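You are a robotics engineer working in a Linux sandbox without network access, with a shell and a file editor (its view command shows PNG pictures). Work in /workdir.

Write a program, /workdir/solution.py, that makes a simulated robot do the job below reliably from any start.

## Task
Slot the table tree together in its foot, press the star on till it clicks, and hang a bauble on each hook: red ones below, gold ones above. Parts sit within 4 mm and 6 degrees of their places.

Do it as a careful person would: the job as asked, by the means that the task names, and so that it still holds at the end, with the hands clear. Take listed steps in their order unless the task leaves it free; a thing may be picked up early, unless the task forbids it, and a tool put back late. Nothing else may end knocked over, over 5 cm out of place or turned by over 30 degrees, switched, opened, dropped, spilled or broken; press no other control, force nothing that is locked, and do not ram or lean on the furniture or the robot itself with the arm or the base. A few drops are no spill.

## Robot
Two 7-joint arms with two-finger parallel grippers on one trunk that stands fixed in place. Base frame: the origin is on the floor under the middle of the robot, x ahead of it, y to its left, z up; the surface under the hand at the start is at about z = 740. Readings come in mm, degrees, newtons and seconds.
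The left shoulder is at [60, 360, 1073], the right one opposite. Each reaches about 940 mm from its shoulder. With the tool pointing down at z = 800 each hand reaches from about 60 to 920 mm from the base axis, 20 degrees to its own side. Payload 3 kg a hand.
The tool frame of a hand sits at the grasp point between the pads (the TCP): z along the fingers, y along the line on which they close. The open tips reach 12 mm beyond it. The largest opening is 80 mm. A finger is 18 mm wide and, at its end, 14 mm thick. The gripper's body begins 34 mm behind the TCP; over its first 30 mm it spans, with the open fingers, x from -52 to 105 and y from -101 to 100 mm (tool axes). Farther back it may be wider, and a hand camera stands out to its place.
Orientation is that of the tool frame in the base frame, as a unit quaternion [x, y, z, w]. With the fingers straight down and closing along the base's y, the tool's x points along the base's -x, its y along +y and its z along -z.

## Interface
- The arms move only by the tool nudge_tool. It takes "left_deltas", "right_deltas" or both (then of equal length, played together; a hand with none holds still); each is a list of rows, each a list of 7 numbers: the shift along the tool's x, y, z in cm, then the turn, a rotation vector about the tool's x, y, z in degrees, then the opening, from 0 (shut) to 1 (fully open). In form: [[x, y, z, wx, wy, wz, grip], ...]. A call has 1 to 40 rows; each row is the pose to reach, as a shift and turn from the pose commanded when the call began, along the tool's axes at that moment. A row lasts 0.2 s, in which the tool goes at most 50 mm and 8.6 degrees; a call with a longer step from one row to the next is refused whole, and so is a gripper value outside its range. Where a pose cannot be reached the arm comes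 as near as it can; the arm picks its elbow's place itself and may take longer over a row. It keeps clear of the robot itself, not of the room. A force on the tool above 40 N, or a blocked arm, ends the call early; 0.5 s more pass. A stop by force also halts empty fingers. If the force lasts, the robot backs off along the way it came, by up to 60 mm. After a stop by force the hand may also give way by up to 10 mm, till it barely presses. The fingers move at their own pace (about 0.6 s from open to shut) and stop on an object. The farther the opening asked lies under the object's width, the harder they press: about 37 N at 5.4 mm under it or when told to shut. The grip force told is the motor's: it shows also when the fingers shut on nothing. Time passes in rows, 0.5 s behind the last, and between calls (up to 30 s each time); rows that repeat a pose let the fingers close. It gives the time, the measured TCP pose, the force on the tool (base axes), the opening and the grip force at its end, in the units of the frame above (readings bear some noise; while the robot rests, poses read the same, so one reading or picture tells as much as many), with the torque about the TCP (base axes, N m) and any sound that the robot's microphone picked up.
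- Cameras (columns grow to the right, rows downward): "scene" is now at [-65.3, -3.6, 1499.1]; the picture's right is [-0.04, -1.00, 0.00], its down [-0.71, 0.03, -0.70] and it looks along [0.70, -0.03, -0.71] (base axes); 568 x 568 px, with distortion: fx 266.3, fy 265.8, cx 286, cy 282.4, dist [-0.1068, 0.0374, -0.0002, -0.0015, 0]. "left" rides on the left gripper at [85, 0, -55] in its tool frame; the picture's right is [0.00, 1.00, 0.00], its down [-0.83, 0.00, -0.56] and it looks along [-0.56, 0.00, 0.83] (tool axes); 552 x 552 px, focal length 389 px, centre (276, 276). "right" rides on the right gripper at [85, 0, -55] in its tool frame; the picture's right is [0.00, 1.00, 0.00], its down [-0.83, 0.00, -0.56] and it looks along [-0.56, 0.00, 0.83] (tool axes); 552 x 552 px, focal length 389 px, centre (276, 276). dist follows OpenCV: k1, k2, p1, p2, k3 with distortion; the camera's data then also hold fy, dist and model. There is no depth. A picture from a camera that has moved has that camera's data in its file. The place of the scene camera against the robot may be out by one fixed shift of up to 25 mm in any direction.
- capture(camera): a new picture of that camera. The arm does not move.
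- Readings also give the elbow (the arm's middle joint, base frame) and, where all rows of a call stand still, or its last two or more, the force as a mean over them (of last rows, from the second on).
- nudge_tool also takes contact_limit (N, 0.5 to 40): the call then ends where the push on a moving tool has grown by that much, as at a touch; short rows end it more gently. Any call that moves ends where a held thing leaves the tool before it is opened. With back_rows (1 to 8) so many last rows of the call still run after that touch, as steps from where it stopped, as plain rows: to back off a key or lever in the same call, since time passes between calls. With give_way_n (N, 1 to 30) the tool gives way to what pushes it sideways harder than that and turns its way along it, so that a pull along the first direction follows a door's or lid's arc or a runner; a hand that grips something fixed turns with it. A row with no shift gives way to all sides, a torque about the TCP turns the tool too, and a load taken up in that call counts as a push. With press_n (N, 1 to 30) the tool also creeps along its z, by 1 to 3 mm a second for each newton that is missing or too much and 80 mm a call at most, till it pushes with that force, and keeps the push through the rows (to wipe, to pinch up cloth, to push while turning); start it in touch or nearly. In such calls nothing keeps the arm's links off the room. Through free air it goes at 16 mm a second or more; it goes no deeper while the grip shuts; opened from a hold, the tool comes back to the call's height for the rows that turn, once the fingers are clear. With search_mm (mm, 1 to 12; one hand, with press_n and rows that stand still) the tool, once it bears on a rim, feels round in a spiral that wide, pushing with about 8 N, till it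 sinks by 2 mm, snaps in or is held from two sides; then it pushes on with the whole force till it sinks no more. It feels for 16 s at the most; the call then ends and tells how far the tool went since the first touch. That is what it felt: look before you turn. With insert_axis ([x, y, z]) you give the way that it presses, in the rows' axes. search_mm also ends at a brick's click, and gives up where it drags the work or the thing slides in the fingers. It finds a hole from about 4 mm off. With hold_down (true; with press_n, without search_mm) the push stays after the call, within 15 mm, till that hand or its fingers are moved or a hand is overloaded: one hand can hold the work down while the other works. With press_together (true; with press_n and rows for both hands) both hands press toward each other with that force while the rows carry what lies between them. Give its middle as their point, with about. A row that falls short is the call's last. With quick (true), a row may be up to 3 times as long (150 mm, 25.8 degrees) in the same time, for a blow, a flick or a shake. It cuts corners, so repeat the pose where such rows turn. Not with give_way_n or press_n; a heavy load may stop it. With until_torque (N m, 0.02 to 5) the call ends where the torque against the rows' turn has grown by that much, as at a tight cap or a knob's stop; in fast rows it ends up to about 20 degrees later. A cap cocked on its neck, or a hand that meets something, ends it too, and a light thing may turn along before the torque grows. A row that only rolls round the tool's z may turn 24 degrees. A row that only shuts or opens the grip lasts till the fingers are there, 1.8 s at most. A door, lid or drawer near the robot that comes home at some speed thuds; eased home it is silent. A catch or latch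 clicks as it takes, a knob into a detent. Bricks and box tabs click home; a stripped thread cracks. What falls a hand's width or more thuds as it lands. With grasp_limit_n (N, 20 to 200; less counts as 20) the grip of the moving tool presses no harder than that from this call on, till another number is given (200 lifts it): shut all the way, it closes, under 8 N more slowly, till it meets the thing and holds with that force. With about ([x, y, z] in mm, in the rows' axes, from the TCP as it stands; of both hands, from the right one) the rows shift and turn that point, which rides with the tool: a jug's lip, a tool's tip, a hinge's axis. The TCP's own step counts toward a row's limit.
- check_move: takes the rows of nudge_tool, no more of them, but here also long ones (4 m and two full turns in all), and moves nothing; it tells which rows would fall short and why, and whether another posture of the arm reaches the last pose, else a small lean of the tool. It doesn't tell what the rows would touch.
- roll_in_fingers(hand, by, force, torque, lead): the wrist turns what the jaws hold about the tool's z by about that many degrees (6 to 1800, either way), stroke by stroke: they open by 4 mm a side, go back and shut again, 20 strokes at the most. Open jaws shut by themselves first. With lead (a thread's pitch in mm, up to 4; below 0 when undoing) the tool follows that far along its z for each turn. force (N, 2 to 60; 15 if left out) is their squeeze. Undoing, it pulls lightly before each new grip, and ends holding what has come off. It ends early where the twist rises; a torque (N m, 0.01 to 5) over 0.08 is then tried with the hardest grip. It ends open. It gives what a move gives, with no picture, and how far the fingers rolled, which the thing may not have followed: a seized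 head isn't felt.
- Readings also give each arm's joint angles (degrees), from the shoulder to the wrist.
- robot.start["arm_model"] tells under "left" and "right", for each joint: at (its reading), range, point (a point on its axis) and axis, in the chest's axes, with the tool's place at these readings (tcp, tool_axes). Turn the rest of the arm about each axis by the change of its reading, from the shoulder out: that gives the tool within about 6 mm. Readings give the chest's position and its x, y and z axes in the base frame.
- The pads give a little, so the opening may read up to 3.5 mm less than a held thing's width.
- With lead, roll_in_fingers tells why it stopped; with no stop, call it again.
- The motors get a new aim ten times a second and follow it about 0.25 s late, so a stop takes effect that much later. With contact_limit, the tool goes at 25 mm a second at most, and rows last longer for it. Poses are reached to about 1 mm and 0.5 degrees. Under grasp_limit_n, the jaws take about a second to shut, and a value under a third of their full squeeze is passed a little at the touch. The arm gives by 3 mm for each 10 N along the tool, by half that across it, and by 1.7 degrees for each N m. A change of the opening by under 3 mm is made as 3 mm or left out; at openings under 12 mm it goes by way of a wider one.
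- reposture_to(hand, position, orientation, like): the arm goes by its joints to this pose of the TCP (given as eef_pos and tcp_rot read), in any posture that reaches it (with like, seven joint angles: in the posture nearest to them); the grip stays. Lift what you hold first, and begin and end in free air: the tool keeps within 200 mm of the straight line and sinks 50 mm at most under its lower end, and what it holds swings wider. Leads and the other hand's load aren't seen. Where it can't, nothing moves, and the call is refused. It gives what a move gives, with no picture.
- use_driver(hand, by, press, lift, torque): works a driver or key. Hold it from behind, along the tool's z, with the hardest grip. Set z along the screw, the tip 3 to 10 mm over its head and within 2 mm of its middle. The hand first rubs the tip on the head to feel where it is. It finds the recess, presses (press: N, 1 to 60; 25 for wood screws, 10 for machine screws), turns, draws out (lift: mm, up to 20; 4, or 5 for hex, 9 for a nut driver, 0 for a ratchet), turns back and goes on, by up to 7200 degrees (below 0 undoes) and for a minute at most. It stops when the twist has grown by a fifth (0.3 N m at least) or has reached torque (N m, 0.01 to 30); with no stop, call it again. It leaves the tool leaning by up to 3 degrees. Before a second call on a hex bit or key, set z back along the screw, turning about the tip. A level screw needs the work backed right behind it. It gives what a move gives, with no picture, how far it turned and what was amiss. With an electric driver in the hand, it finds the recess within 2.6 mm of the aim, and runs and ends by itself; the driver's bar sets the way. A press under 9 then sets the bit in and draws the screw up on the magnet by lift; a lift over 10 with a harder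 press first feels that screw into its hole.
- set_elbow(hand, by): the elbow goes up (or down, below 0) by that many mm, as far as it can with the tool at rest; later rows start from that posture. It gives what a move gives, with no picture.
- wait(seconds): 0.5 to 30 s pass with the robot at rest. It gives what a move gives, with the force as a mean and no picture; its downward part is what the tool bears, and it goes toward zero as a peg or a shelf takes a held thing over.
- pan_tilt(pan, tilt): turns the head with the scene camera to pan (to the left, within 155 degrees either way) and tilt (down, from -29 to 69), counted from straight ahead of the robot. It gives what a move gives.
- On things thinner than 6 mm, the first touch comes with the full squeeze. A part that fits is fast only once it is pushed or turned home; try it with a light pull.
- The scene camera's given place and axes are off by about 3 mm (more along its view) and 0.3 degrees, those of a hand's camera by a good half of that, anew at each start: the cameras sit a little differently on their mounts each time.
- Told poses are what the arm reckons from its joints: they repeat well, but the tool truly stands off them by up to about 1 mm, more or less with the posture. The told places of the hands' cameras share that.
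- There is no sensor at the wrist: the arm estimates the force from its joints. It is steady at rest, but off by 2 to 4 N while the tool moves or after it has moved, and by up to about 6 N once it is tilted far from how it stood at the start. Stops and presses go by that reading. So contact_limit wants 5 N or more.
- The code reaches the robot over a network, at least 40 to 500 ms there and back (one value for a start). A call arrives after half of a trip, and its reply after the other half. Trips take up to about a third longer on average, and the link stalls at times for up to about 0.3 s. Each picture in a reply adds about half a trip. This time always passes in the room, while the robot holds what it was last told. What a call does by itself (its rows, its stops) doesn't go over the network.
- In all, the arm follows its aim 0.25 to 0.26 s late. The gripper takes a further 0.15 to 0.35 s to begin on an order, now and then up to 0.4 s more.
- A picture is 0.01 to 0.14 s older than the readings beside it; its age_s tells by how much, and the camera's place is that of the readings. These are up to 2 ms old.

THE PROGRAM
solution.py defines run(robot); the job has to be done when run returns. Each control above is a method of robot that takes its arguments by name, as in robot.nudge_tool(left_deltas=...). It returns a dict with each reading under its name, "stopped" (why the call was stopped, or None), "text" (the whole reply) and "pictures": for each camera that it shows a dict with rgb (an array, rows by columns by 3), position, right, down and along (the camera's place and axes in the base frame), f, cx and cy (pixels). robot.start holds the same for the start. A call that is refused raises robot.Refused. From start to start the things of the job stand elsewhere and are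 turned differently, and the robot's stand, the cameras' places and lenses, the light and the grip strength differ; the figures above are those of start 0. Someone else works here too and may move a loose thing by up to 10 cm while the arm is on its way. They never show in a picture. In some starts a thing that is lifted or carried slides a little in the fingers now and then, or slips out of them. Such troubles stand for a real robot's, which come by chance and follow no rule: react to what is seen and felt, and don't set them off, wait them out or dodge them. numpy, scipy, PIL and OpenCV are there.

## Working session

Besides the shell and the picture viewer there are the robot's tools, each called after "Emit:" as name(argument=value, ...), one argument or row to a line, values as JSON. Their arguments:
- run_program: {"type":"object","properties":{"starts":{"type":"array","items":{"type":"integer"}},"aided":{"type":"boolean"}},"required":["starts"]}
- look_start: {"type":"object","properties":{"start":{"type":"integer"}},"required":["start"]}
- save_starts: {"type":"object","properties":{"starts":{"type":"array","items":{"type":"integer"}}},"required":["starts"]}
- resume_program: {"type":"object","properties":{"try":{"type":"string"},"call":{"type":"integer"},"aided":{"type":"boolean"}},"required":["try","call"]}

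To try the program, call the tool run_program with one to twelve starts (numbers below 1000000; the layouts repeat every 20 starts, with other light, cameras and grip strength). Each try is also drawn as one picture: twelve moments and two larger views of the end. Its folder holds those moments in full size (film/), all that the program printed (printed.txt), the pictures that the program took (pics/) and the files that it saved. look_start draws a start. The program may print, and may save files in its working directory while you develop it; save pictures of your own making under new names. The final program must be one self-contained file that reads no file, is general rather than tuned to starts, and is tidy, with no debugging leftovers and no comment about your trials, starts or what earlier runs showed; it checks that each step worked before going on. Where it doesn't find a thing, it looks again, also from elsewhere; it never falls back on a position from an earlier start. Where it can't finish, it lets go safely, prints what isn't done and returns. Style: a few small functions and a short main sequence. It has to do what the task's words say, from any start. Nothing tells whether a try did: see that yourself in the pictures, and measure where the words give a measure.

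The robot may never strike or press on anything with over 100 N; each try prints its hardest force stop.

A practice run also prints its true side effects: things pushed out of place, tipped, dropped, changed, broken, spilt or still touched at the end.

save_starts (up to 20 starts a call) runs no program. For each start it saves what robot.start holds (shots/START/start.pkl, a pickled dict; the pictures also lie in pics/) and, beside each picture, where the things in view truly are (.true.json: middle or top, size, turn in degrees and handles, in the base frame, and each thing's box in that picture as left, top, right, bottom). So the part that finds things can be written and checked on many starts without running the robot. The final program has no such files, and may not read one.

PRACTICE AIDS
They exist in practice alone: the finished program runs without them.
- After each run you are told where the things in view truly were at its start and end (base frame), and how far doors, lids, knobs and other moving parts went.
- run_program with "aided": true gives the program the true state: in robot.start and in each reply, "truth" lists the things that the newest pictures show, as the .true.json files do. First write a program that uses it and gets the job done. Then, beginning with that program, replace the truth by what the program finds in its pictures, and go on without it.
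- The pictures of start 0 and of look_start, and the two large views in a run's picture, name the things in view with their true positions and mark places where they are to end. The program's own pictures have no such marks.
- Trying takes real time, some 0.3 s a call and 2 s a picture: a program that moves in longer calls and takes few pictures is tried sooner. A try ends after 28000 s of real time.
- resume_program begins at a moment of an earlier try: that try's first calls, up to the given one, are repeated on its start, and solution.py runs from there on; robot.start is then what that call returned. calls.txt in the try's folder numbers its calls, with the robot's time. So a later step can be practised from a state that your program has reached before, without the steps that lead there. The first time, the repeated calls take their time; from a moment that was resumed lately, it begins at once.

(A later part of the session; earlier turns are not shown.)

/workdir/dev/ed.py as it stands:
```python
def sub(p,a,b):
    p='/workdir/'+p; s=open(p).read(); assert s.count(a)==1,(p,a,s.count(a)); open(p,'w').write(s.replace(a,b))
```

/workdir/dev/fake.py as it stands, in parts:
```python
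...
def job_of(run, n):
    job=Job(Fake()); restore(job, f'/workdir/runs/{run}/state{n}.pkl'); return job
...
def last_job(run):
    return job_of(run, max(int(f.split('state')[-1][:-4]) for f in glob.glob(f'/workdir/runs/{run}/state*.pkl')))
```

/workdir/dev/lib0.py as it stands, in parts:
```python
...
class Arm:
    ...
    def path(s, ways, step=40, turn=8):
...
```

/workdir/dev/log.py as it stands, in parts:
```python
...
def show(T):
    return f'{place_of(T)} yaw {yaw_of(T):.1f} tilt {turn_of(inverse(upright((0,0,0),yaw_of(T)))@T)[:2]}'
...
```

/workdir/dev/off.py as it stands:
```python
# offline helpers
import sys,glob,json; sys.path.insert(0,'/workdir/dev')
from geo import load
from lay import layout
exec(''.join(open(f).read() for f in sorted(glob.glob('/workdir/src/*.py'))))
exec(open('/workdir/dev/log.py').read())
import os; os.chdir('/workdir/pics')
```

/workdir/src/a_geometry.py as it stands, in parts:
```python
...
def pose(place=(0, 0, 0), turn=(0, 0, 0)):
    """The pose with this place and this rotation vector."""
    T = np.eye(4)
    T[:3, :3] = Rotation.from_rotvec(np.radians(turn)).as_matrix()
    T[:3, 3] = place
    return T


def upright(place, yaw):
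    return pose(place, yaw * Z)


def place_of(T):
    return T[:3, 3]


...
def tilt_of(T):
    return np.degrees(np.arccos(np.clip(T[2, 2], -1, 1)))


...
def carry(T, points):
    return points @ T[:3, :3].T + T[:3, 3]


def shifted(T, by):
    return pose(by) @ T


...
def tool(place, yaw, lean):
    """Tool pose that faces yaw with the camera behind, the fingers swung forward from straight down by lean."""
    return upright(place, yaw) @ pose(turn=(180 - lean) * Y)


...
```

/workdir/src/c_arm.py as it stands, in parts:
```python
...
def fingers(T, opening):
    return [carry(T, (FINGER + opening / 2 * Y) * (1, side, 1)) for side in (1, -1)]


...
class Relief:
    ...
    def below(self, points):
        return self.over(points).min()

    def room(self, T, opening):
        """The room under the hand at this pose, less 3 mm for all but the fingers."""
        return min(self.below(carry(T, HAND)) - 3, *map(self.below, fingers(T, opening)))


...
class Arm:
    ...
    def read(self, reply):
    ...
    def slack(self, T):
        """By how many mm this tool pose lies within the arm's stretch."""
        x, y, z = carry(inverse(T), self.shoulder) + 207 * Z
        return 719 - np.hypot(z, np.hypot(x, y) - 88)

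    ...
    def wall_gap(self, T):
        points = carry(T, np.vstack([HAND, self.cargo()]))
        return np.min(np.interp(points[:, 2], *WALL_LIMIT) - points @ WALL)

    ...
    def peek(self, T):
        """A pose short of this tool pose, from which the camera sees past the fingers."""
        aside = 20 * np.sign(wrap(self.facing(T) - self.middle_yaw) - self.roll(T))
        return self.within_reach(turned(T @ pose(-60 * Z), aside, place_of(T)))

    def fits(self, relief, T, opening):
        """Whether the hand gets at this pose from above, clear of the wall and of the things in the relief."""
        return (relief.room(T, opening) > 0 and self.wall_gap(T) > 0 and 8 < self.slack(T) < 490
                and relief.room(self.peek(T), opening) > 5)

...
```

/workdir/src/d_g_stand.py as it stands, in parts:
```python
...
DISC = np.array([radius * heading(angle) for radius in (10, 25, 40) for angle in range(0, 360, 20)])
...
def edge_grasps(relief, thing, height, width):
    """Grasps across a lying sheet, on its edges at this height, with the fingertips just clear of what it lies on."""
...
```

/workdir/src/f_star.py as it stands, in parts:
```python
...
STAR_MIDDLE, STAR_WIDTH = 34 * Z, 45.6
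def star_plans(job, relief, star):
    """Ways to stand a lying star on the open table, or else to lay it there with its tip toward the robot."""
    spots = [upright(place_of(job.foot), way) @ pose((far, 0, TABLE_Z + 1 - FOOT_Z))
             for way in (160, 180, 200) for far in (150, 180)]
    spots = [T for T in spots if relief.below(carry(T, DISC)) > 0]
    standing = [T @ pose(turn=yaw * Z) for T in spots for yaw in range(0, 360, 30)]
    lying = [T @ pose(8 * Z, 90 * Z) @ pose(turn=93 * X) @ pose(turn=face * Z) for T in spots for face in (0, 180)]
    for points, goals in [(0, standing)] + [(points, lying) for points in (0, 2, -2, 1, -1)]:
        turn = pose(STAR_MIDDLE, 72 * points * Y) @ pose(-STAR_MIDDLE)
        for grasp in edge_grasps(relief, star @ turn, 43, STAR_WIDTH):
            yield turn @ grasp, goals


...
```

```bash
cd /workdir && cat src/g_baubles.py src/h_main.py; cat dev/log.py dev/main.py dev/res.sh dev/sab.py dev/plan1.py dev/fake.py dev/lg.sh
```

```text
# ---------------------------------------------------------------- hanging the baubles

RING_GRASP = tool(BALL_DROP * Z, 0, 40) @ pose(-6 * Z)
SIDES = {'far': (FOUR, 180), 'left': (TWO, 0), 'near': (FOUR, 0)}
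HOOKS = list(itertools.product(SIDES, NOTCH))


def side_pose(tree, side):
    """The frame of the half that bears this side's hooks, with x toward them."""
    half, turn = SIDES[side]
    return tree[half] @ pose(turn=turn * Z)


def on_hook(side, colour, out=0, up=0):
    """The pose of a bauble that hangs in its notch, or so far out from there and above."""
    return side @ pose(NOTCH[colour] + (out, 0, up + 0.4 - RING_HOLE - BALL_DROP), 180 * Z)


def loose_baubles(job, colour):
    """The baubles on the board or near it, and if none of them has this colour, those where one turns up."""
    def spot(view):
        return next((place_of(T) for kind, T in spot_baubles([view], job.hanging()) if kind == colour), None)

    baubles = spot_baubles(two_views(job.right, place_of(job.board), 320), job.hanging())
    if colour not in dict(baubles):
        place, _ = seek(job.right, spot, [], colour + ' bauble')
        baubles.append((colour, pose(place)))
    return baubles


def turn_tree(job, angle):
    """Turns the tree in its foot by the star, as far toward this angle as the wrist allows."""
    arm, star = job.right, job.tree[TWO] @ job.star
    star = upright(place_of(star), yaw_of(star))
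    for stroke, lean in itertools.product((angle, angle / 2, angle / 4), (0, 15, 30)):
        grasps = [tool(38 * Z, flip, lean) for flip in (0, 180)]
        grasp = min(grasps, key=lambda grasp: abs(wrap(arm.roll(star @ grasp) + stroke / 2)))
        arc = [star @ pose(turn=a * Z) @ grasp for a in np.linspace(0, stroke, 2 + int(abs(stroke) / 5))]
        if arm.can_reach(*arc):
            arm.take(star, STAR_MODEL, grasp, 32, 8, then=arc)
            start = arm.pose
            try:
                return arm.move(*arc[1:])
            finally:
                done = bearing(arm.pose[:3, 1]) - bearing(start[:3, 1])
                job.tree = {half: turned(T, done, place_of(star)) for half, T in job.tree.items()}
                arm.let_go(32)
    raise Trouble('the star is out of reach')


def bring_round(job, side):
    """Turns the tree till the hand gets at this side's hooks, clear of the wall and of the loose baubles."""
    def room(T):
        hands = [on_hook(T, colour, out) @ RING_GRASP for colour in NOTCH for out in (0, 20, 40)]
        return min(min(relief.room(H, 32), job.right.wall_gap(H), job.right.slack(H) - 10) for H in hands)

    ahead, relief = job.right.facing(job.tree[FOUR]) + 180, Relief(job.low_things())
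    for _ in range(4):
        now = side_pose(job.tree, side)
        if abs(wrap(yaw_of(now) - ahead)) < 45 and room(now) > 3:
            return
        liked = job.foot_yaw if side == 'near' else ahead
        ways = [ahead + turn for turn in range(-40, 41, 5)]
        way = min(ways, key=lambda way: (-min(room(upright(place_of(now), way)), 12), abs(wrap(way - liked))))
        turn_tree(job, wrap(way - yaw_of(now) - 60) + 60)
        job.tree = find_tree(job.right, job.tree)
    raise Trouble('the tree does not come round')


def ring_toward_hand(job, bauble):
    """The bauble's pose with the side of its ring toward the hand that the hand gets at, if there is one."""
    T = bauble @ pose(turn=180 * round(wrap(30 - yaw_of(bauble)) / 180) * Z)
    sides = [T, T @ pose(turn=180 * Z)] if tilt_of(T) > 15 else [T]
    return next((T for T in sides if job.right.fits(job.relief(bauble), T @ RING_GRASP, 34)), None)


def stand_bauble(job, colour, bauble):
    """Takes a bauble by its ball and sets it in a free seat, as nearly upright as the hand can."""
    def grip(place, yaw, lean):
        return tool(place, yaw, lean) @ pose(-6 * Z)

    def tilt(yaw, lean, end):
        return tilt_of(grip(place_of(bauble), 0, end) @ inverse(grip(place_of(bauble), yaw, lean)) @ bauble)

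    def plan(yaw, lean, end):
        grasp = inverse(bauble) @ grip(place_of(bauble), yaw, lean)
        return grasp, (grip(seat, way, end) @ inverse(grasp) for seat in seats for way in range(0, 360, 30))

    relief, leans = job.relief(bauble), range(-40, 21, 10)
    seats = carry(job.board, np.vstack(list(SEATS.values())) + (SEAT_HEIGHT + 2) * Z)
    seats = [seat for seat in seats if relief.below(seat + DISC / 2) > 0]
    moves = sorted(itertools.product(range(0, 360, 15), leans, leans),
                   key=lambda move: tilt(*move) + 0.2 * np.linalg.norm(move[1:]))
    stand_up(job, relief, bauble, bauble_model(colour), 2 * BALL_RADIUS, itertools.starmap(plan, moves))


def take_bauble(job, side, colour):
    """Brings this side of the tree round, and lifts the bauble of this colour that the hand gets at best."""
    def bother(bauble):
        free, standing = ring_toward_hand(job, bauble) is not None, tilt_of(bauble) < 15
        return not free, standing != free, place_of(bauble) @ heading(30)

    arm = job.right
    for _ in range(6):
        job.loose = loose_baubles(job, colour)
        bring_round(job, side)
        chosen = min((T for kind, T in job.loose if kind == colour), key=bother)
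        height = LOW_Z if apart(chosen, job.board)[0] < 100 else None
        seen = [T for kind, T in spot_baubles(two_views(arm, carry(chosen, 8 * Z), 180, height), job.hanging())
                if kind == colour and apart(T, chosen)[0] < 25]
        require(seen, 'the bauble is no longer where it was seen')
        bauble = ring_toward_hand(job, seen[0])
        if bauble is not None:
            arm.take(bauble, bauble_model(colour), RING_GRASP, 34, 20, height)
            job.loose = [(kind, T) for kind, T in job.loose if T is not chosen]
            return arm.lift()
        stand_bauble(job, colour, seen[0])
    raise Trouble('the bauble does not stay standing')


def sight_hook(job, side, colour):
    """Looks how the held bauble lies in the fingers, and whether the tree still stands where it did."""
    arm, view = job.right, job.right.look(at_load=True)
    require(arm.held is not None, 'the bauble has left the hand')
    seen, share, _ = fit([view], bauble_model(colour), arm.pose @ arm.held, (1, 1, 3, 3, 3, 0), 5)
    require(share > 0.25, 'the bauble does not show in the hand')
    print('inhand', show(inverse(arm.pose @ arm.held) @ seen))
    arm.held = inverse(arm.pose) @ seen
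    view.hide_thing(arm.load, seen)
    along, across = (FOUR, TWO) if SIDES[side][0] is FOUR else (TWO, FOUR)
    half, share, _ = fit([view], model(across), job.tree[across], (2, 2, 2, 0, 0, 0), 5,
                         [(along, job.tree[along])], FOOT_Z + 18)
    print('across', show(inverse(job.tree[across]) @ half), share)
    return share > 0.3 and apart(half, job.tree[across])[0] < 3.5


def thread_bauble(job, side, colour):
    """Passes the held bauble's ring over the tip of its hook, lowers it into the notch and lets it go."""
    def grip(out, up):
        return on_hook(side_pose(job.tree, side), colour, out, up) @ inverse(arm.held)

    arm = job.right
    out, _, up = NOTCH['gold'] + (55, 0, 15) - NOTCH[colour]
    arm.travel(grip(out, up), LOW_Z, then=[grip(18, 6.5), grip(0, 6.5), grip(0, 0), grip(70, 30)])
    require(sight_hook(job, side, colour), 'the tree has moved')
    arm.move(grip(18, 6.5), step=10)
    try:
        arm.move(grip(0, 6.5), step=4, stay=1)
        arm.move(grip(0, 0.5), step=2, stay=1)
    finally:
        arm.let_go(32, away=70 * side_pose(job.tree, side)[:3, 0] + 30 * Z)


def hangs(view, tree, side, colour):
    """Whether this view shows a ball of this colour under its hook on this side."""
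    place = on_hook(side_pose(tree, side), colour)
    seen, share, _ = fit([view], model(BALLS[colour]), place, (2, 3, 2, 0, 0, 0), 5, tree.items())
    print('hung', side, colour, show(inverse(place) @ seen), share)
    return share > 0.3 and apart(seen, place)[0] < 8


def hang_bauble(job, side, colour):
    """Hangs a bauble of this colour on its hook on this side of the tree, unless one hangs there."""
    arm = job.right
    arm.put_back()
    job.tree = find_tree(arm, job.tree)
    if not hangs(arm.look(), job.tree, side, colour):
        take_bauble(job, side, colour)
        thread_bauble(job, side, colour)
        require(hangs(arm.look(), job.tree, side, colour), 'the bauble does not hang on its hook')
    job.hung.append((side, colour))


def check_baubles(job):
    """Looks whether all baubles still hang, and hangs any again that has come off."""
    job.right.park()
    yaw = yaw_of(side_pose(job.tree, 'left')) + 180
    views = [job.left.look_at(carry(job.tree[FOUR], 80 * Z), 320, yaw + aside, 30) for aside in (-15, 15)]
    job.left.park()
    job.hung = [hook for hook in HOOKS if any(hangs(view, job.tree, *hook) for view in views)]
    for hook in HOOKS:
        if hook not in job.hung:
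            hang_bauble(job, *hook)


# ---------------------------------------------------------------- the job

TRIES = 4


class Job:
    """The two arms and what is known of the things on the table."""

    def __init__(self, robot):
        self.robot, self.left, self.right = robot, Arm(robot, 'left', self.relief), Arm(robot, 'right', self.relief)
        self.foot = self.foot_yaw = self.rack = self.rack_home = self.board = self.star = None
        self.near, self.tree, self.lifted, self.loose, self.hung = {}, {}, [], [], []

    def standing(self):
        """Poses of the halves in the foot, or before that of the one that waits in the rack."""
        return self.tree or ({} if self.rack is None else {TWO: self.rack @ IN_RACK[TWO]})

    def hanging(self):
        return [(colour, on_hook(side_pose(self.tree, side), colour)) for side, colour in self.hung]

    def low_things(self, but=None):
        """Sets of points round the foot, the rack, the board and the loose baubles but the one at this pose."""
        blocks = [(self.tree.get(FOUR, self.foot), FOOT_BLOCK), (self.rack, RACK_BLOCK),
                  (self.board, BOARD_BLOCK), (self.board, BOARD_PEG)]
        things = [carry(upright(place_of(T), yaw_of(T)), block) for T, block in blocks if T is not None]
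        return things + [points for colour, T in self.loose if but is None or apart(T, but)[0] > 20
                         for points in bulk_of(bauble_model(colour), T)]

    def relief(self, but=None):
        things = self.low_things(but)
        for half, T in self.standing().items():
            things += list(carry(T, half.points[:, None] + CORNERS * (1, 4, 0)))
        for colour, T in self.hanging():
            things += bulk_of(bauble_model(colour), T)
        return Relief(things if self.star is None else things + bulk_of(STAR_MODEL, self.tree[TWO] @ self.star))

    def set_foot(self, foot):
        """Takes the slot for the four-hook half that lies most nearly along the wall, with x toward the robot."""
        self.foot_yaw = 225 + wrap(yaw_of(foot) - 225, 90)
        self.foot = upright(place_of(foot), self.foot_yaw)


def survey(job):
    """Sees roughly where things are, and calibrates both hand cameras on the foot."""
    clear_hands(job)
    scene = View(job.robot.capture(camera='scene')['pictures']['scene'])
    foot, _ = spot_foot(scene)
    greens = sorted(blobs(scene, 'green', RACK_Z + 105), key=lambda blob: -blob[1])
    reds = [p for p, area in blobs(scene, 'red', BALL_Z) if area < 1500 and p @ WALL < WALL_LIMIT[1][0]]
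    job.near = {'foot': [] if foot is None else [place_of(foot)], 'rack': [p - 105 * Z for p, _ in greens[:1]],
                'board': [np.median(reds, axis=0)] if reds else []}
    job.near['foot'] = [place_of(find_foot(job.right, job.near['foot']))]
    job.board, job.loose = find_board(job.right, job.near['board'])
    job.right.park()
    job.set_foot(find_foot(job.left, job.near['foot']))


def draw_back(job):
    """Takes both hands out of the work after a step has gone wrong."""
    reply = job.robot.wait(seconds=1)
    busy = [arm for arm in (job.left, job.right) if not arm.parked()]
    for arm in sorted(busy, key=lambda arm: arm.held is not None):
        arm.read(reply)
        if arm.held is None:
            arm.jaws(max(arm.opening, 34))
            arm.push(arm.pose @ pose(-30 * Z), step=15)
        arm.park()
    for arm in busy:
        arm.untwist()
        arm.park()


def succeeds(job, step, *details):
    """Carries out a step, afresh each time that it goes wrong. Tells whether it worked."""
    for attempt in range(TRIES):
        try:
            if attempt:
                draw_back(job)
            step(job, *details)
            return True
        except (Trouble, job.robot.Refused) as trouble:
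            print(f'{step.__name__}: {trouble}')
    return False


def clear_hands(job):
    for arm in (job.left, job.right):
        arm.put_back()
        arm.park()


def run(robot):
    job = Job(robot)
    steps = [('find the foot', survey), ('stand the four-hook half in the foot', slot_half, FOUR),
             ('slot the two-hook half in', slot_half, TWO), ('press the star on', press_star)]
    steps += [(f'hang a {colour} bauble on the {side} side', hang_bauble, side, colour) for side, colour in HOOKS]
    steps += [('make sure that all baubles hang', check_baubles)]
    while steps and succeeds(job, *steps[0][1:]):
        steps.pop(0)
    succeeds(job, clear_hands)
    print('Not done: ' + ', '.join(step[0] for step in steps) + '.' if steps else 'The tree is done.')
np.set_printoptions(precision=1, suppress=True, linewidth=200)
def show(T):
    return f'{place_of(T)} yaw {yaw_of(T):.1f} tilt {turn_of(inverse(upright((0,0,0),yaw_of(T)))@T)[:2]}'
class Spy:
    def __init__(s, robot):
        s.r, s.start, s.Refused, s.n, s.truth, s.verbose = robot, robot.start, robot.Refused, 0, {}, True
        s.note(robot.start)
    def note(s, r):
        s.t = r.get('time_s', getattr(s, '__dict__').get('t', 0))
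        for t in r.get('truth') or []: s.truth[t['name']] = t
    def __getattr__(s, name):
        f = getattr(s.r, name)
        def call(**kw):
            r = f(**kw); s.n += 1; s.note(r)
            if name == 'nudge_tool':
                d = 'left' if 'left_deltas' in kw else 'right'
                w = r[d + '_gripper_width']; o = s.__dict__.setdefault('grip', {})
                if kw[d + '_deltas'][-1][6] == 0 and d not in o: o[d] = (r['time_s'], r[d + '_eef_pos']); print(f'  #{s.n} GRIP {d} w={w} t={r["time_s"]} p={r[d + "_eef_pos"]}')
                if kw[d + '_deltas'][-1][6] > 0: o.pop(d, 0)
            if name == 'nudge_tool':
                d = 'left' if 'left_deltas' in kw else 'right'
                o = {k: v for k, v in kw.items() if 'deltas' not in k}
                extra = [l for l in r['text'].split('\n') if not l.startswith(('left', 'right', 'time_s', 'chest', 'head'))]
                if s.verbose or o or r['stopped'] or 'heard' in r['text']:
                    print(f"  #{s.n} t={r['time_s']} {d[0]} {len(kw[d+'_deltas'])} {o or ''} p={r[d+'_eef_pos']} F={r[d+'_force']} w={r[d+'_gripper_width']} q={[round(q) for q in r[d+'_joint angles']]} {' | '.join(extra)[:330]}")
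            elif name == 'check_move' and 'every row is in reach' not in r['text']:
                print(f'  #{s.n} check', r['text'][:200].replace('\n', ' '))
            elif name == 'reposture_to': print(f'  #{s.n} reposture', kw['hand'], r['time_s'], r[kw['hand'] + '_joint angles'], r['stopped'])
            elif name == 'capture' and s.verbose: print(f'  #{s.n} capture', kw)
            return r
        return call
_init = View.__init__
def _keep(self, picture, mount=None):
    _init(self, picture, mount); self.rgb = np.asarray(picture['rgb'])
View.__init__ = _keep
def overlay(views, shapes, T, covers, floor, name):
    out = []
    for v in views:
        pts, nrm, edge = trace(v, shapes, T, 0.5, covers, floor)
        allp = np.concatenate([v.project(carry(T @ l, list(sh.edges(carry(inverse(T @ l), place_of(v.pose))))[0])).reshape(-1, 2) for sh, l in shapes] + [v.project(place_of(T))[None]])
        lo, hi = np.maximum(allp.min(0) - 25, 0).astype(int), np.minimum(allp.max(0) + 25, 551).astype(int)
        if min(hi - lo) < 5: continue
        k = min(6, 480 / max(hi - lo)); im = v.rgb.copy(); im[v.blind > 0] //= 2
        im = cv2.resize(np.ascontiguousarray(im[lo[1]:hi[1], lo[0]:hi[0], ::-1]), None, fx=k, fy=k, interpolation=cv2.INTER_CUBIC)
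        px = v.project(carry(T, pts))
        for p, m in zip(px, np.sum(px * nrm, 1) - edge):
            cv2.circle(im, tuple(int(c) for c in ((p - lo + 0.5) * k - 0.5).round()), 1, (255, 255, 0) if abs(m) < 1.2 else (255, 0, 255), -1)
        pad = np.zeros((484, im.shape[1] + 4, 3), np.uint8); pad[:im.shape[0], :im.shape[1]] = im[:484]; out.append(pad)
    if out: cv2.imwrite(name + '.jpg', np.hstack(out), [1, 88])
_fit, _count, _quiet, _shares = fit, [0], [0], []
def fit(views, shapes, guess, spread, reach, covers=(), floor=TABLE_Z, **kw):
    T, share, mount = _fit(views, shapes, guess, spread, reach, covers, floor, **kw)
    if _quiet[0]: return T, share, mount
    _count[0] += 1
    import sys
    print(f'  fit{_count[0]} {sys._getframe(1).f_code.co_name} {shapes[0][0].colour} n={len(views)} share={share:.2f} {show(T)}' + (f' mount {place_of(mount)} {turn_of(mount).round(2).tolist()}' if kw else ''))
    if share < 0.6: overlay(views, shapes, T, covers, floor, f'fit{_count[0]}')
    return T, share, mount
def lit(T): return f'pose({place_of(T).round(2).tolist()}, {turn_of(T).round(3).tolist()})'
def _hush(f, tell):
    def g(*a, **k):
        _quiet[0] += 1
        try: r = f(*a, **k)
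        finally: _quiet[0] -= 1
        print('  ' + f.__name__, tell(r)); return r
    return g
fit_halves = _hush(fit_halves, lambda r: f'{r[1]:.2f} ' + ' '.join(('four ' if h is FOUR else 'two ') + show(T) for h, T in r[0].items()))
spot_baubles = _hush(spot_baubles, lambda r: ' '.join(f'{c[0]}{place_of(T).round()}y{yaw_of(T):.0f}t{tilt_of(T):.0f}' for c, T in r))
spot_anyhow = _hush(spot_anyhow, lambda r: f'{r[1]:.2f} {show(r[0])}')
_run, _succeeds = run, succeeds
import builtins, time, pickle
_log = open('log.txt', 'w')
NAMES = {FOUR: 'four', TWO: 'two'}
def print(*a):
    builtins.print(*a, file=_log, flush=True)
    t = ' '.join(map(str, a))
    if t.split(':')[0] in ('survey', 'slot_half', 'press_star', 'hang_bauble', 'clear_hands', 'check_baubles', 'Not done', 'DROP') or t.startswith('The tree'): builtins.print(t[:110])
def save(job):
    d = {k: v for k, v in job.__dict__.items() if k not in ('robot', 'left', 'right')}
    for k in ('tree', 'racked'):
        if k in d: d[k] = {NAMES[h]: T for h, T in d[k].items()}
    d['lifted'] = [NAMES[h] for h in d['lifted']]
    d['mounts'] = (job.left.mount, job.right.mount)
    pickle.dump(d, open(f'state{job.robot.n}.pkl', 'wb'))
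def restore(job, path):
    d = pickle.load(open(path, 'rb'))
    job.left.mount, job.right.mount = d.pop('mounts')
    for k in ('tree', 'racked'):
        if d.get(k) is not None: d[k] = {FOUR if h in ('four', True) else TWO: T for h, T in d[k].items()}
    d['lifted'] = [FOUR if h == 'four' else TWO for h in d.get('lifted', [])]
    job.__dict__.update({k: v for k, v in d.items() if v is not None})
    for arm in (job.left, job.right): arm.opening = 80 if arm.width > 60 else 34
def succeeds(job, step, *d):
    print(f'== {step.__name__} {[NAMES.get(x, x) for x in d]} call {job.robot.n} t {job.robot.t}')
    save(job); job.robot.step = step.__name__
    return _succeeds(job, step, *d)
def run(robot):
    robot = Spy(robot); robot.verbose = True
    _run(robot)
#!/bin/bash
# res.sh RUN N 'steps python list' [extra files]
cat > /tmp/res.py <<EOT
def _run(robot):
    job = Job(robot); restore(job, '/workdir/runs/$1/state$2.pkl')
    for step in $3:
        if not succeeds(job, *step): builtins.print('FAILED', step[0].__name__); break
    succeeds(job, clear_hands)
EOT
cd /workdir; python build.py dev/log.py dev/main.py /tmp/res.py "${@:4}"
import os, sys
_rng = np.random.default_rng(int.from_bytes(os.urandom(4), 'little'))
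SAB = dict(SAB_PLAN(_rng))   # (taker, n) -> (push number, fraction)
_push, _take, _st = Arm.push, Arm.take, {'n': {}, 'k': 0, 'plan': None}
def take(self, thing, shapes, grasp, opening, width, *a, **k):
    _take(self, thing, shapes, grasp, opening, width, *a, **k)
    who = sys._getframe(1).f_code.co_name
    if who == 'take_half': who = NAMES[shapes[0][0]]
    _st['n'][who] = _st['n'].get(who, 0) + 1
    _st['k'], _st['plan'] = 0, SAB.get((who, _st['n'][who]))
def push(self, *ways, **kw):
    if self.held is not None and self.opening == 0 and _st['plan'] and apart(self.pose, ways[-1])[0] > 10:
        _st['k'] += 1
        if _st['k'] == _st['plan'][0]:
            poses = between(self.pose, ways, kw.get('step', 40), kw.get('turn', 8))[:36]; frac = _st['plan'][1]; _st['plan'] = None
            n = int(len(poses) * frac); poses = (poses + [poses[-1]] * 4)[:n + 4]
            rows = self.rows(poses)
            for row in rows[self.side + '_deltas'][n:]: row[6] = (self.width + 9) / 80
            T = poses[min(n + 2, len(poses) - 1)] @ self.held
            self.read(self.robot.nudge_tool(**rows))
            print(f'DROP: {self.robot.step} call {self.robot.n} from {place_of(T)}')
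            self.held = None; self.opening = self.width
            _push(self, shifted(self.pose, 30 * Z), stay=2); self.jaws(0)
            return 'the held thing left the tool'
    return _push(self, *ways, **kw)
Arm.push, Arm.take = push, take
def SAB_PLAN(r):
    yield ('take_star', 1), (r.choice([1, 1, 2]), r.uniform(0.1, 1))
    for n in r.choice(6, 2, replace=False): yield ('take_bauble', n + 1), (r.choice([1, 1, 2]), r.uniform(0.1, 1))
exec(open('/workdir/dev/v1.py').read())
import builtins, os; P=builtins.print
_m=open('/workdir/dev/main.py').read()
exec(_m[_m.index('NAMES ='):_m.index('def print')]+_m[_m.index('def restore'):_m.index('def succeeds')])
class Fake:
    start=pickle.load(open('/workdir/shots/0/start.pkl','rb'))
def job_of(run, n):
    job=Job(Fake()); restore(job, f'/workdir/runs/{run}/state{n}.pkl'); return job
def views_at(run, calls, job):
    caps = [int(l.split()[0][1:]) for l in open(f'/workdir/runs/{run}/log.txt') if ' capture' in l]
    pics = sorted(f for f in glob.glob(f'/workdir/runs/{run}/pics/*.png') if not os.path.basename(f).startswith('000'))
    out = []
    for c in calls:
        f = pics[caps.index(c)]; arm = job.right if 'right' in f else job.left
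        v = View(load(f), arm.mount)
        T = v.told @ inverse(CAMERA)
        for points in fingers(T, 80): v.hide((points[:, None] + 2 * CORNERS).reshape(-1, 3))
        out.append(v)
    return out
def last_job(run):
    return job_of(run, max(int(f.split('state')[-1][:-4]) for f in glob.glob(f'/workdir/runs/{run}/state*.pkl')))
#!/bin/bash
# compact log: lg.sh run_folder from_pattern
sed -n "/${2:-==}/,\$p" /workdir/runs/$1/log.txt | grep -v "sight_peg\|spot_baub\|GRIP\|capture" | awk '!/^  #[0-9]+ t=/ || /stopped|heard|limit/' | cut -c1-${3:-170}
```

```bash
cd /workdir && cat dev/v1.py dev/v6.py; ls runs/046*; grep -n "spot_baubles\|spot_anyhow" runs/046_start31/log.txt | head -20
```

```text
exec(open('/workdir/dev/off.py').read())
import pickle, time
_quiet[0] = 1
def views_of(run, nums, side='right'):
    st = pickle.load(open(sorted(glob.glob(f'/workdir/runs/{run}/state*.pkl'), key=lambda f: len(f))[-1], 'rb'))
    return [View(load(f'/workdir/runs/{run}/pics/{n:03d}_{side}.png'), st['mounts'][side == 'right']) for n in nums]
def crop(views, shapes, T, r=40, n=130):
    out = []
    for v in views:
        c = v.project(place_of(T)); k = n / (2 * r * v.scale(place_of(T)))
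        M = np.float32([[k, 0, n / 2 - k * c[0]], [0, k, n / 2 - k * c[1]]])
        im = cv2.warpAffine(np.ascontiguousarray(v.rgb[..., ::-1]), M, (n, n), flags=cv2.INTER_CUBIC)
        for sh, l in shapes:
            for p in v.project(carry(T @ l, list(sh.edges(carry(inverse(T @ l), place_of(v.pose))))[0])).reshape(-1, 2):
                q = (M @ np.append(p, 1)).round().astype(int)
                if 0 <= min(q) and max(q) < n: im[q[1], q[0]] = (255, 255, 0)
        out.append(im)
    return np.hstack(out)
def sheet_of(tiles, cols, name='tmp.png'):
    tiles = tiles + [tiles[0] * 0] * (-len(tiles) % cols)
    cv2.imwrite('/workdir/pics/' + name, np.vstack([np.hstack(tiles[i:i + cols]) for i in range(0, len(tiles), cols)]))
exec(open('/workdir/dev/fake.py').read())
import time
class Stop(Exception): pass
def tr(self,goal,*a,**k): P('   travel',show(goal), [place_of(T) for T in k.get('then',[])]); raise Stop
Arm.can_reach=lambda self,*w: min(min(self.slack(T) - 8, self.wall_gap(T)) for T in w) > 0
Arm.travel=tr
for run,star in (('042_start27',upright((618.2,-193.9,771.3),46.2)@pose(turn=(116.7,4.5,0))),('042_start31',upright((555.5,-198.8,759),176.9)@pose(turn=(81.8,-1.3,0)))):
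    job=last_job(run); P(run, carry(star,34*Z))
    goals = [upright(spot, yaw) for spot in carry(job.board, FREE_SPOTS) for yaw in range(0, 360, 30)]
    plans = [(grasp, goals) for grasp in edge_grasps(job.relief(), star, 41.4, 45.6)]
    t=time.time()
    try: stand_up(job, job.relief(), star, STAR_MODEL, 45.6, plans)
    except (Stop,Trouble) as e: P(repr(e), time.time()-t)
job=last_job('042_start24')
for c,T in job.loose:
    if c=='red':
        P(show(T)); t=time.time()
        try: stand_bauble(job,c,T)
        except (Stop,Trouble) as e: P(repr(e), time.time()-t)
calls.txt
film
film.png
fit1.jpg
fit10.jpg
fit12.jpg
fit13.jpg
fit14.jpg
fit15.jpg
fit16.jpg
fit17.jpg
fit18.jpg
fit19.jpg
fit2.jpg
fit21.jpg
fit23.jpg
fit24.jpg
fit26.jpg
fit27.jpg
fit28.jpg
fit29.jpg
fit3.jpg
fit30.jpg
fit31.jpg
fit34.jpg
fit39.jpg
fit6.jpg
fit8.jpg
log.txt
pics
printed.txt
solution.py
state0.pkl
state548.pkl
19:  spot_baubles r[ 446. -174.  761.]y45t1 r[ 531. -173.  764.]y-178t64 r[528. -88. 765.]y45t0 g[ 487. -131.  764.]y-133t1 g[ 490. -216.  762.]y36t1 g[ 571. -130.  766.]y-130t1
20:  spot_anyhow 0.74 [ 558.6 -197.3  753. ] yaw 173.7 tilt [79.8 -0.2]
25:  spot_baubles r[ 533. -174.  760.]y-179t30 r[529. -87. 762.]y-133t2 g[ 490. -219.  761.]y-153t92 g[ 487. -132.  764.]y-135t127 g[ 573. -130.  763.]y-134t1
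26:  spot_baubles r[ 445. -175.  763.]y-135t1 r[529. -86. 763.]y-123t76 r[ 532. -173.  764.]y-134t1 g[ 489. -216.  762.]y-127t131 g[ 487. -131.  763.]y43t1 g[ 573. -129.  764.]y50t2
27:  spot_anyhow 0.54 [ 555.9 -199.   758.3] yaw 171.8 tilt [88. 12.]
32:  spot_baubles r[ 446. -175.  765.]y-132t1 r[529. -88. 765.]y-134t0 r[ 531. -173.  765.]y-140t2 g[ 489. -216.  765.]y-132t1 g[ 487. -131.  766.]y49t1 g[ 572. -129.  765.]y-134t1
46:  spot_baubles r[ 446. -174.  761.]y-134t0 r[528. -88. 764.]y-136t1 r[ 531. -173.  765.]y-134t1 g[ 490. -216.  763.]y38t1 g[ 487. -131.  764.]y44t2 g[660. -65. 768.]y177t111
47:  spot_anyhow 0.55 [ 582.2 -151.8  759.9] yaw -134.4 tilt [97.7  1.1]
52:  spot_baubles r[ 533. -175.  761.]y47t1 r[530. -88. 762.]y46t1 g[ 487. -132.  765.]y-136t133 g[ 490. -220.  761.]y-27t16
53:  spot_baubles r[ 445. -175.  763.]y-148t114 r[ 532. -172.  761.]y-134t2 r[529. -86. 763.]y47t2 g[ 489. -217.  766.]y-76t126 g[ 487. -131.  763.]y-174t95
54:  spot_anyhow 0.57 [ 579.9 -153.2  763.4] yaw 47.5 tilt [-96.   -1.9]
59:  spot_baubles r[ 445. -176.  765.]y48t1 r[528. -88. 765.]y45t1 r[ 531. -173.  765.]y47t1 g[ 489. -216.  765.]y45t1 g[ 487. -132.  765.]y46t0
81:  spot_baubles r[ 445. -176.  765.]y-133t1 r[528. -88. 765.]y-134t1 r[ 530. -173.  765.]y47t0 g[ 487. -132.  765.]y-134t1 g[ 489. -216.  765.]y-133t1
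103:  spot_baubles r[ 445. -176.  765.]y49t1 r[528. -88. 765.]y46t1 r[ 530. -173.  766.]y47t1 g[ 489. -217.  765.]y-134t1 g[ 486. -132.  765.]y48t1
125:  spot_baubles r[ 445. -176.  765.]y-132t1 r[ 530. -173.  765.]y-133t1 r[528. -88. 765.]y-134t1 g[ 489. -216.  764.]y-136t1 g[ 487. -132.  765.]y-136t0
147:  spot_baubles r[ 446. -176.  766.]y-132t1 r[528. -88. 765.]y45t1 r[ 530. -173.  766.]y46t0 g[ 487. -132.  766.]y45t1 g[ 489. -217.  766.]y-138t1
184:  spot_baubles r[ 446. -174.  761.]y48t1 r[528. -88. 765.]y-135t0 r[ 531. -173.  765.]y-135t1 g[ 490. -216.  762.]y41t126 g[ 487. -131.  763.]y50t0 g[660. -65. 768.]y171t111
187:  spot_baubles g[669. -57. 767.]y-1t112
188:  spot_anyhow 0.63 [573.6  -3.3 749.1] yaw -88.9 tilt [74.9 20.7]
193:  spot_baubles r[530. -90. 762.]y-120t89 g[657. -53. 765.]y143t121
```

```bash
cd /workdir && cat > dev/v9.py <<'EOF'
exec(open('/workdir/dev/fake.py').read())
job=last_job('042_start31'); arm=job.right
P(show(job.foot), show(job.board))
star=upright((576,-4,746),90)@pose(turn=(-93,0,0))
P(carry(star,34*Z))
relief=job.relief(star@pose(STAR_MIDDLE))
def why(T,o): return dict(room=round(relief.room(T,o),1),wall=round(arm.wall_gap(T)),slack=round(arm.slack(T)),peek=round(relief.room(arm.peek(T),o),1))
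for grasp,goals in list(star_plans(job,relief,star))[:len(edge_grasps(relief,star,43,STAR_WIDTH))]:
    ok=[T for T in goals if arm.fits(relief,T@grasp,61.6)]
    P(show(star@grasp), round(tilt_of(star@grasp@pose(turn=180*X))), why(star@grasp,61.6), len(goals), len(ok), why(goals[0]@grasp,61.6))
EOF
python dev/v9.py; sed -n 186,260p runs/046_start31/log.txt | cut -c1-200
```

```text
[726.7  -3.9 746. ] yaw -158.2 tilt [0. 0.] [ 530.3 -172.7  756. ] yaw -133.0 tilt [0. 0.]
[542.   -4.  744.2]
  #215 capture {'camera': 'right'}
  spot_baubles g[669. -57. 767.]y-1t112
  spot_anyhow 0.63 [573.6  -3.3 749.1] yaw -88.9 tilt [74.9 20.7]
  #217 t=756.8 r 10  p=[509.0, -14.4, 873.3] F=[-0.8, 0.3, -0.4] w=80.2 q=[70, 23, -32, 126, 19, 33, 17] 
  #218 capture {'camera': 'right'}
  #220 t=760.9 r 17  p=[528.8, -41.0, 873.4] F=[-1.3, -1.2, 0.8] w=80.2 q=[67, 23, -32, 125, 24, 34, -47] 
  #221 capture {'camera': 'right'}
  spot_baubles r[530. -90. 762.]y-120t89 g[657. -53. 765.]y143t121
  spot_baubles g[665. -61. 765.]y-176t111
  spot_anyhow 0.56 [576.9  -3.6 747.2] yaw -89.0 tilt [91.9 -1.4]
  #223 t=768.5 r 17  p=[422.1, -160.8, 959.2] F=[-0.1, -0.1, -0.3] w=80.2 q=[60, -16, -32, 153, -17, 39, 49] 
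  #224 capture {'camera': 'right'}
  #226 t=771.8 r 13  p=[460.9, -255.6, 958.8] F=[-1.4, -0.6, 1.2] w=80.2 q=[69, -24, -58, 152, -28, 42, -16] 
  #227 capture {'camera': 'right'}
  spot_baubles r[ 445. -175.  765.]y44t0 r[528. -88. 765.]y46t0 r[ 531. -173.  765.]y-133t1 g[ 487. -132.  765.]y45t1 g[ 489. -216.  764.]y43t1
  #230 t=778.6 r 21  p=[547.6, 3.4, 813.3] F=[-0.9, 0.2, 0.1] w=61.9 q=[69, 39, -33, 112, 28, 38, 2] 
  #231 capture {'camera': 'right'}
  fit15 take gold n=1 share=0.60 [576.9  -3.8 747.1] yaw 91.0 tilt [-91.9   1.4]
  #232 t=779.9 r 3  p=[550.3, 1.2, 790.0] F=[-0.2, -1.2, -0.3] w=61.9 q=[65, 40, -28, 112, 27, 34, -17] 
  #233 t=782.2 r 9 {'contact_limit': 10} p=[550.3, 1.7, 754.6] F=[-1.0, -0.4, 1.0] w=61.9 q=[62, 44, -25, 111, 29, 31, -18] 
  #234 GRIP right w=44.5 t=783.9 p=[550.3, 2.3, 754.6]
  #234 t=783.9 r 4  p=[550.3, 2.3, 754.6] F=[-1.2, -0.3, -0.5] w=44.5 q=[62, 44, -25, 111, 29, 30, -18] 
  #235 t=785.5 r 5  p=[550.2, 1.7, 815.1] F=[-0.7, -1.0, -0.9] w=44.5 q=[65, 37, -28, 114, 24, 35, -16] 
  #238 t=789.7 r 18  p=[549.8, 2.5, 795.7] F=[-1.4, 0.3, 0.2] w=44.5 q=[65, 39, -27, 114, 29, 32, -18] 
  #239 t=794.5 r 21 {'contact_limit': 6} p=[550.4, 2.4, 754.8] F=[-0.8, 0.5, 1.1] w=44.5 q=[62, 44, -24, 112, 31, 28, -19] 
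  #240 t=796.2 r 4  p=[550.3, 2.3, 754.8] F=[-1.3, -0.8, -0.3] w=60.4 q=[62, 44, -24, 112, 31, 28, -19] 
  #241 t=797.5 r 4  p=[547.2, 1.6, 799.1] F=[-0.8, -1.4, -0.1] w=60.4 q=[65, 38, -27, 115, 28, 31, -17] 
  #243 t=802.0 r 19  p=[513.9, -8.9, 856.0] F=[-1.3, -0.6, 0.6] w=79.4 q=[72, 27, -34, 124, 24, 33, 14] 
  #244 capture {'camera': 'right'}
  #246 t=807.6 r 25  p=[531.6, -34.8, 856.0] F=[-1.1, -0.7, -0.4] w=79.4 q=[68, 26, -33, 124, 29, 34, -50] 
  #247 capture {'camera': 'right'}
  fit16 find_star gold n=2 share=0.54 [577.   -3.8 746.4] yaw 89.4 tilt [-92.9  -3.8]
  #249 t=811.4 r 15  p=[481.5, -69.1, 981.8] F=[-1.6, -0.7, -0.5] w=79.4 q=[73, 0, -39, 133, 0, 46, 0] 
  #250 capture {'camera': 'right'}
  spot_baubles r[ 533. -174.  761.]y55t122 g[ 487. -131.  766.]y39t1 g[ 490. -217.  764.]y20t113 g[662. -58. 766.]y171t114
  spot_anyhow 0.61 [574.8  -3.4 747.8] yaw -88.2 tilt [86.1  8.9]
  #252 t=816.3 r 11  p=[503.4, -16.5, 873.2] F=[-1.2, -1.2, 0.4] w=79.4 q=[73, 22, -34, 127, 19, 33, 17] 
  #253 capture {'camera': 'right'}
  #255 t=820.5 r 17  p=[521.9, -43.2, 872.9] F=[-2.3, -1.3, 0.1] w=79.4 q=[69, 22, -34, 127, 26, 34, -48] 
  #256 capture {'camera': 'right'}
  spot_baubles r[530. -90. 762.]y47t0
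  spot_baubles r[530. -88. 762.]y-132t1 g[662. -63. 768.]y-173t111
  spot_anyhow 0.56 [576.5  -3.7 746.8] yaw -90.8 tilt [92.8  4.6]
  #258 t=828.9 r 17  p=[421.7, -160.9, 958.7] F=[-1.8, -1.4, 0.3] w=79.4 q=[62, -17, -34, 153, -18, 39, 49] 
  #259 capture {'camera': 'right'}
  #261 t=832.2 r 13  p=[461.0, -255.8, 959.3] F=[-1.6, -1.0, 0.3] w=79.4 q=[71, -26, -59, 152, -31, 42, -14] 
  #262 capture {'camera': 'right'}
  spot_baubles r[ 445. -175.  765.]y47t0 r[528. -88. 765.]y-134t1 r[ 530. -173.  765.]y-133t1 g[ 489. -217.  765.]y-133t2 g[ 487. -132.  765.]y45t0
  #265 t=838.7 r 21  p=[551.5, -0.1, 814.9] F=[-1.6, -1.3, 0.6] w=61.6 q=[74, 42, -40, 111, 44, 44, -48] 
  #266 capture {'camera': 'right'}
  fit17 take gold n=1 share=0.54 [576.6  -4.  746.7] yaw 89.2 tilt [-92.8  -4.6]
  #267 t=840.0 r 3  p=[550.3, 1.3, 790.2] F=[-1.8, -1.5, 2.1] w=61.6 q=[74, 45, -39, 111, 49, 41, -31] 
  #268 t=842.3 r 9 {'contact_limit': 10} p=[549.8, 2.1, 755.6] F=[-0.3, -1.1, 0.9] w=61.6 q=[73, 50, -37, 109, 52, 39, -32] 
  #269 GRIP right w=44.5 t=844.0 p=[549.9, 2.1, 755.7]
  #269 t=844.0 r 4  p=[549.9, 2.1, 755.7] F=[-0.2, -1.2, 0.9] w=44.5 q=[73, 50, -37, 109, 52, 39, -32] 
  #270 t=845.6 r 5  p=[550.4, 1.9, 815.3] F=[-1.4, -0.7, -0.8] w=44.5 q=[77, 43, -43, 111, 47, 43, -29] 
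  #273 t=849.8 r 18  p=[549.5, 2.8, 796.9] F=[-0.5, -1.6, 0.3] w=44.1 q=[78, 47, -43, 109, 42, 45, -24] 
  #274 t=854.6 r 21 {'contact_limit': 6} p=[550.6, 2.1, 756.5] F=[-1.0, -0.3, 1.5] w=44.1 q=[75, 51, -39, 107, 44, 42, -26] 
  #275 t=856.3 r 4  p=[550.6, 2.1, 756.5] F=[-0.9, -0.2, 0.3] w=60.0 q=[75, 51, -39, 107, 44, 42, -26] 
  #276 t=857.5 r 3  p=[550.5, 5.2, 800.7] F=[-0.9, 0.3, -0.6] w=60.0 q=[78, 47, -43, 108, 42, 46, -24] 
  #278 t=861.9 r 19  p=[512.3, -9.2, 855.8] F=[-1.9, -0.5, 0.8] w=80.2 q=[90, 35, -51, 122, 42, 38, 2] 
  #279 capture {'camera': 'right'}
  #281 t=867.6 r 25  p=[531.8, -35.8, 855.3] F=[-1.3, -1.2, 0.3] w=80.2 q=[79, 31, -45, 123, 40, 37, -57] 
  #282 capture {'camera': 'right'}
  fit18 find_star gold n=2 share=0.48 [577.8  -3.6 747. ] yaw 87.3 tilt [-91.3  -3. ]
  #284 t=871.3 r 15  p=[482.4, -68.7, 981.8] F=[-2.2, -0.1, 0.3] w=80.2 q=[105, 1, -71, 132, 2, 46, -2] 
  #285 capture {'camera': 'right'}
  spot_baubles r[ 533. -174.  761.]y59t122 g[ 487. -131.  766.]y98t140 g[ 490. -216.  764.]y-166t112 g[662. -58. 766.]y-12t113
  #287 t=874.2 r 7  p=[556.3, -65.9, 1079.7] F=[-2.3, -1.3, 0.6] w=80.2 q=[100, 14, -74, 112, 15, 64, -10] 
  #288 capture {'camera': 'right'}
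  spot_baubles g[669. -57. 767.]y-4t114
  spot_anyhow 0.64 [575.5  -3.4 745.7] yaw 84.0 tilt [-73.2 -22.3]
  #290 t=878.1 r 9  p=[509.4, -13.8, 872.3] F=[-1.1, -2.3, 2.3] w=80.2 q=[92, 33, -54, 124, 39, 39, 4] 
  #291 capture {'camera': 'right'}
  #293 t=882.2 r 17  p=[530.0, -39.9, 873.1] F=[-1.2, -1.1, 0.5] w=80.2 q=[82, 29, -48, 124, 39, 39, -56] 
```

```bash
cd /workdir && cat >> dev/v9.py <<'EOF'
P(show(job.rack))
for side, lean in itertools.product((90, -90), range(-135, 136, 15)):
    T = star @ tool(43 * Z, side, lean) @ pose(-5 * Z)
    P(side, lean, place_of(T), T[:3,2].round(2).tolist(), [round(relief.below(f),1) for f in fingers(T, 61.6)])
EOF
python dev/v9.py
```

```text
[726.7  -3.9 746. ] yaw -158.2 tilt [0. 0.] [ 530.3 -172.7  756. ] yaw -133.0 tilt [0. 0.]
[542.   -4.  744.2]
[890.  145.1 743.6] yaw -125.0 tilt [0. 0.]
90 -135 [536.8  -4.  740.4] [-0.74, 0.0, 0.67] [np.float64(-45.0), np.float64(-29.0)]
90 -120 [535.8  -4.  739.6] [-0.54, -0.0, 0.84] [np.float64(-49.9), np.float64(-33.9)]
90 -105 [534.6  -4.  739. ] [-0.31, -0.0, 0.95] [np.float64(-52.1), np.float64(-36.1)]
90 -90 [533.3  -4.  738.8] [-0.05, -0.0, 1.0] [np.float64(-51.7), np.float64(-35.7)]
90 -75 [532.   -4.  738.9] [0.21, -0.0, 0.98] [np.float64(-52.3), np.float64(-36.3)]
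90 -60 [530.8  -4.  739.3] [0.45, -0.0, 0.89] [np.float64(-51.1), np.float64(-35.1)]
90 -45 [529.7  -4.  740. ] [0.67, -0.0, 0.74] [np.float64(-47.3), np.float64(-31.3)]
90 -30 [528.9  -4.  741. ] [0.84, -0.0, 0.54] [np.float64(-41.0), np.float64(-25.0)]
90 -15 [528.3  -4.  742.2] [0.95, -0.0, 0.31] [np.float64(-32.9), np.float64(-16.9)]
90 0 [528.1  -4.  743.5] [1.0, -0.0, 0.05] [np.float64(-22.8), np.float64(-7.3)]
90 15 [528.2  -4.  744.8] [0.98, -0.0, -0.21] [np.float64(-22.5), np.float64(-6.5)]
90 30 [528.6  -4.  746. ] [0.89, -0.0, -0.45] [np.float64(-23.4), np.float64(-7.4)]
90 45 [529.3  -4.  747.1] [0.74, -0.0, -0.67] [np.float64(-23.6), np.float64(-7.6)]
90 60 [530.3  -4.  747.9] [0.54, 0.0, -0.84] [np.float64(-23.0), np.float64(-7.0)]
90 75 [531.5  -4.  748.5] [0.31, 0.0, -0.95] [np.float64(-21.7), np.float64(-5.7)]
90 90 [532.8  -4.  748.7] [0.05, 0.0, -1.0] [np.float64(-19.7), np.float64(-3.7)]
90 105 [534.1  -4.  748.6] [-0.21, 0.0, -0.98] [np.float64(-21.0), np.float64(-5.0)]
90 120 [535.3  -4.  748.2] [-0.45, 0.0, -0.89] [np.float64(-22.6), np.float64(-6.6)]
90 135 [536.4  -4.  747.5] [-0.67, 0.0, -0.74] [np.float64(-23.5), np.float64(-7.5)]
-90 -135 [536.4  -4.  747.5] [-0.67, -0.0, -0.74] [np.float64(-7.5), np.float64(-23.5)]
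-90 -120 [535.3  -4.  748.2] [-0.45, -0.0, -0.89] [np.float64(-6.6), np.float64(-22.6)]
-90 -105 [534.1  -4.  748.6] [-0.21, -0.0, -0.98] [np.float64(-5.0), np.float64(-21.0)]
-90 -90 [532.8  -4.  748.7] [0.05, -0.0, -1.0] [np.float64(-3.7), np.float64(-19.7)]
-90 -75 [531.5  -4.  748.5] [0.31, -0.0, -0.95] [np.float64(-5.7), np.float64(-21.7)]
-90 -60 [530.3  -4.  747.9] [0.54, -0.0, -0.84] [np.float64(-7.0), np.float64(-23.0)]
-90 -45 [529.3  -4.  747.1] [0.74, -0.0, -0.67] [np.float64(-7.6), np.float64(-23.6)]
-90 -30 [528.6  -4.  746. ] [0.89, -0.0, -0.45] [np.float64(-7.4), np.float64(-23.4)]
-90 -15 [528.2  -4.  744.8] [0.98, -0.0, -0.21] [np.float64(-6.5), np.float64(-22.5)]
-90 0 [528.1  -4.  743.5] [1.0, -0.0, 0.05] [np.float64(-7.3), np.float64(-22.8)]
-90 15 [528.3  -4.  742.2] [0.95, -0.0, 0.31] [np.float64(-16.9), np.float64(-32.9)]
-90 30 [528.9  -4.  741. ] [0.84, -0.0, 0.54] [np.float64(-25.0), np.float64(-41.0)]
-90 45 [529.7  -4.  740. ] [0.67, 0.0, 0.74] [np.float64(-31.3), np.float64(-47.3)]
-90 60 [530.8  -4.  739.3] [0.45, 0.0, 0.89] [np.float64(-35.1), np.float64(-51.1)]
-90 75 [532.   -4.  738.9] [0.21, 0.0, 0.98] [np.float64(-36.3), np.float64(-52.3)]
-90 90 [533.3  -4.  738.8] [-0.05, 0.0, 1.0] [np.float64(-35.7), np.float64(-51.7)]
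-90 105 [534.6  -4.  739. ] [-0.31, 0.0, 0.95] [np.float64(-36.1), np.float64(-52.1)]
-90 120 [535.8  -4.  739.6] [-0.54, 0.0, 0.84] [np.float64(-33.9), np.float64(-49.9)]
-90 135 [536.8  -4.  740.4] [-0.74, 0.0, 0.67] [np.float64(-29.0), np.float64(-45.0)]
```

```bash
cd /workdir && python - <<'EOF'
exec(open('/workdir/dev/ed.py').read())
sub('src/f_star.py','''             for way in (160, 180, 200) for far in (150, 180)]
    spots = [T for T in spots if relief.below(carry(T, DISC)) > 0]''','''             for way in (150, 170, 190) for far in (180, 210)]
    spots = [T for T in spots if relief.below(carry(T, 1.4 * DISC)) > 0]''')
sub('src/f_star.py','''    lying = [T @ pose(8 * Z, 90 * Z) @ pose(turn=93 * X) @ pose(turn=face * Z) for T in spots for face in (0, 180)]''',
'''    lying = [T @ pose(6 * Z, 90 * Z) @ pose(turn=93 * X) @ pose(-STAR_MIDDLE, face * Z)
             for T in spots for face in (0, 180)]''')
EOF
cat dev/off.py
cat > dev/v9.py <<'EOF'
exec(open('/workdir/dev/fake.py').read())
import re
seen={}
for d in sorted(glob.glob('/workdir/runs/0[23]*_start*')):
    s=int(d.split('start')[-1])%20
    try: m=re.search(r'== press_star \[\] call (\d+)',open(d+'/log.txt').read())
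    except: continue
    if m: seen[s]=(os.path.basename(d),m.group(1))
for s,(run,n) in sorted(seen.items()):
    try: job=job_of(run,n)
    except Exception as e: P(s,e); continue
    arm=job.right; relief=job.relief()
    star0=upright((450,100,747),90)@pose(turn=(-93,0,0))
    plans=list(star_plans(job,relief,star0)); lying=plans[-1][1]
    out=[]
    for L in lying[::2]:
        L=shifted(L,-2*Z); ok=0
        for grasp,goals in star_plans(job,relief,L):
            if len(goals)==len(lying): break
            if arm.fits(relief,L@grasp,61.6): ok+=sum(arm.fits(relief,T@grasp,61.6) for T in goals[::1])>0
        out.append((carry(L,STAR_MIDDLE)[:2].round().astype(int).tolist(),ok))
    P(s,run,place_of(job.foot)[:2],out)
EOF
python dev/v9.py
```

```text
# offline helpers
import sys,glob,json; sys.path.insert(0,'/workdir/dev')
from geo import load
from lay import layout
exec(''.join(open(f).read() for f in sorted(glob.glob('/workdir/src/*.py'))))
exec(open('/workdir/dev/log.py').read())
import os; os.chdir('/workdir/pics')
```

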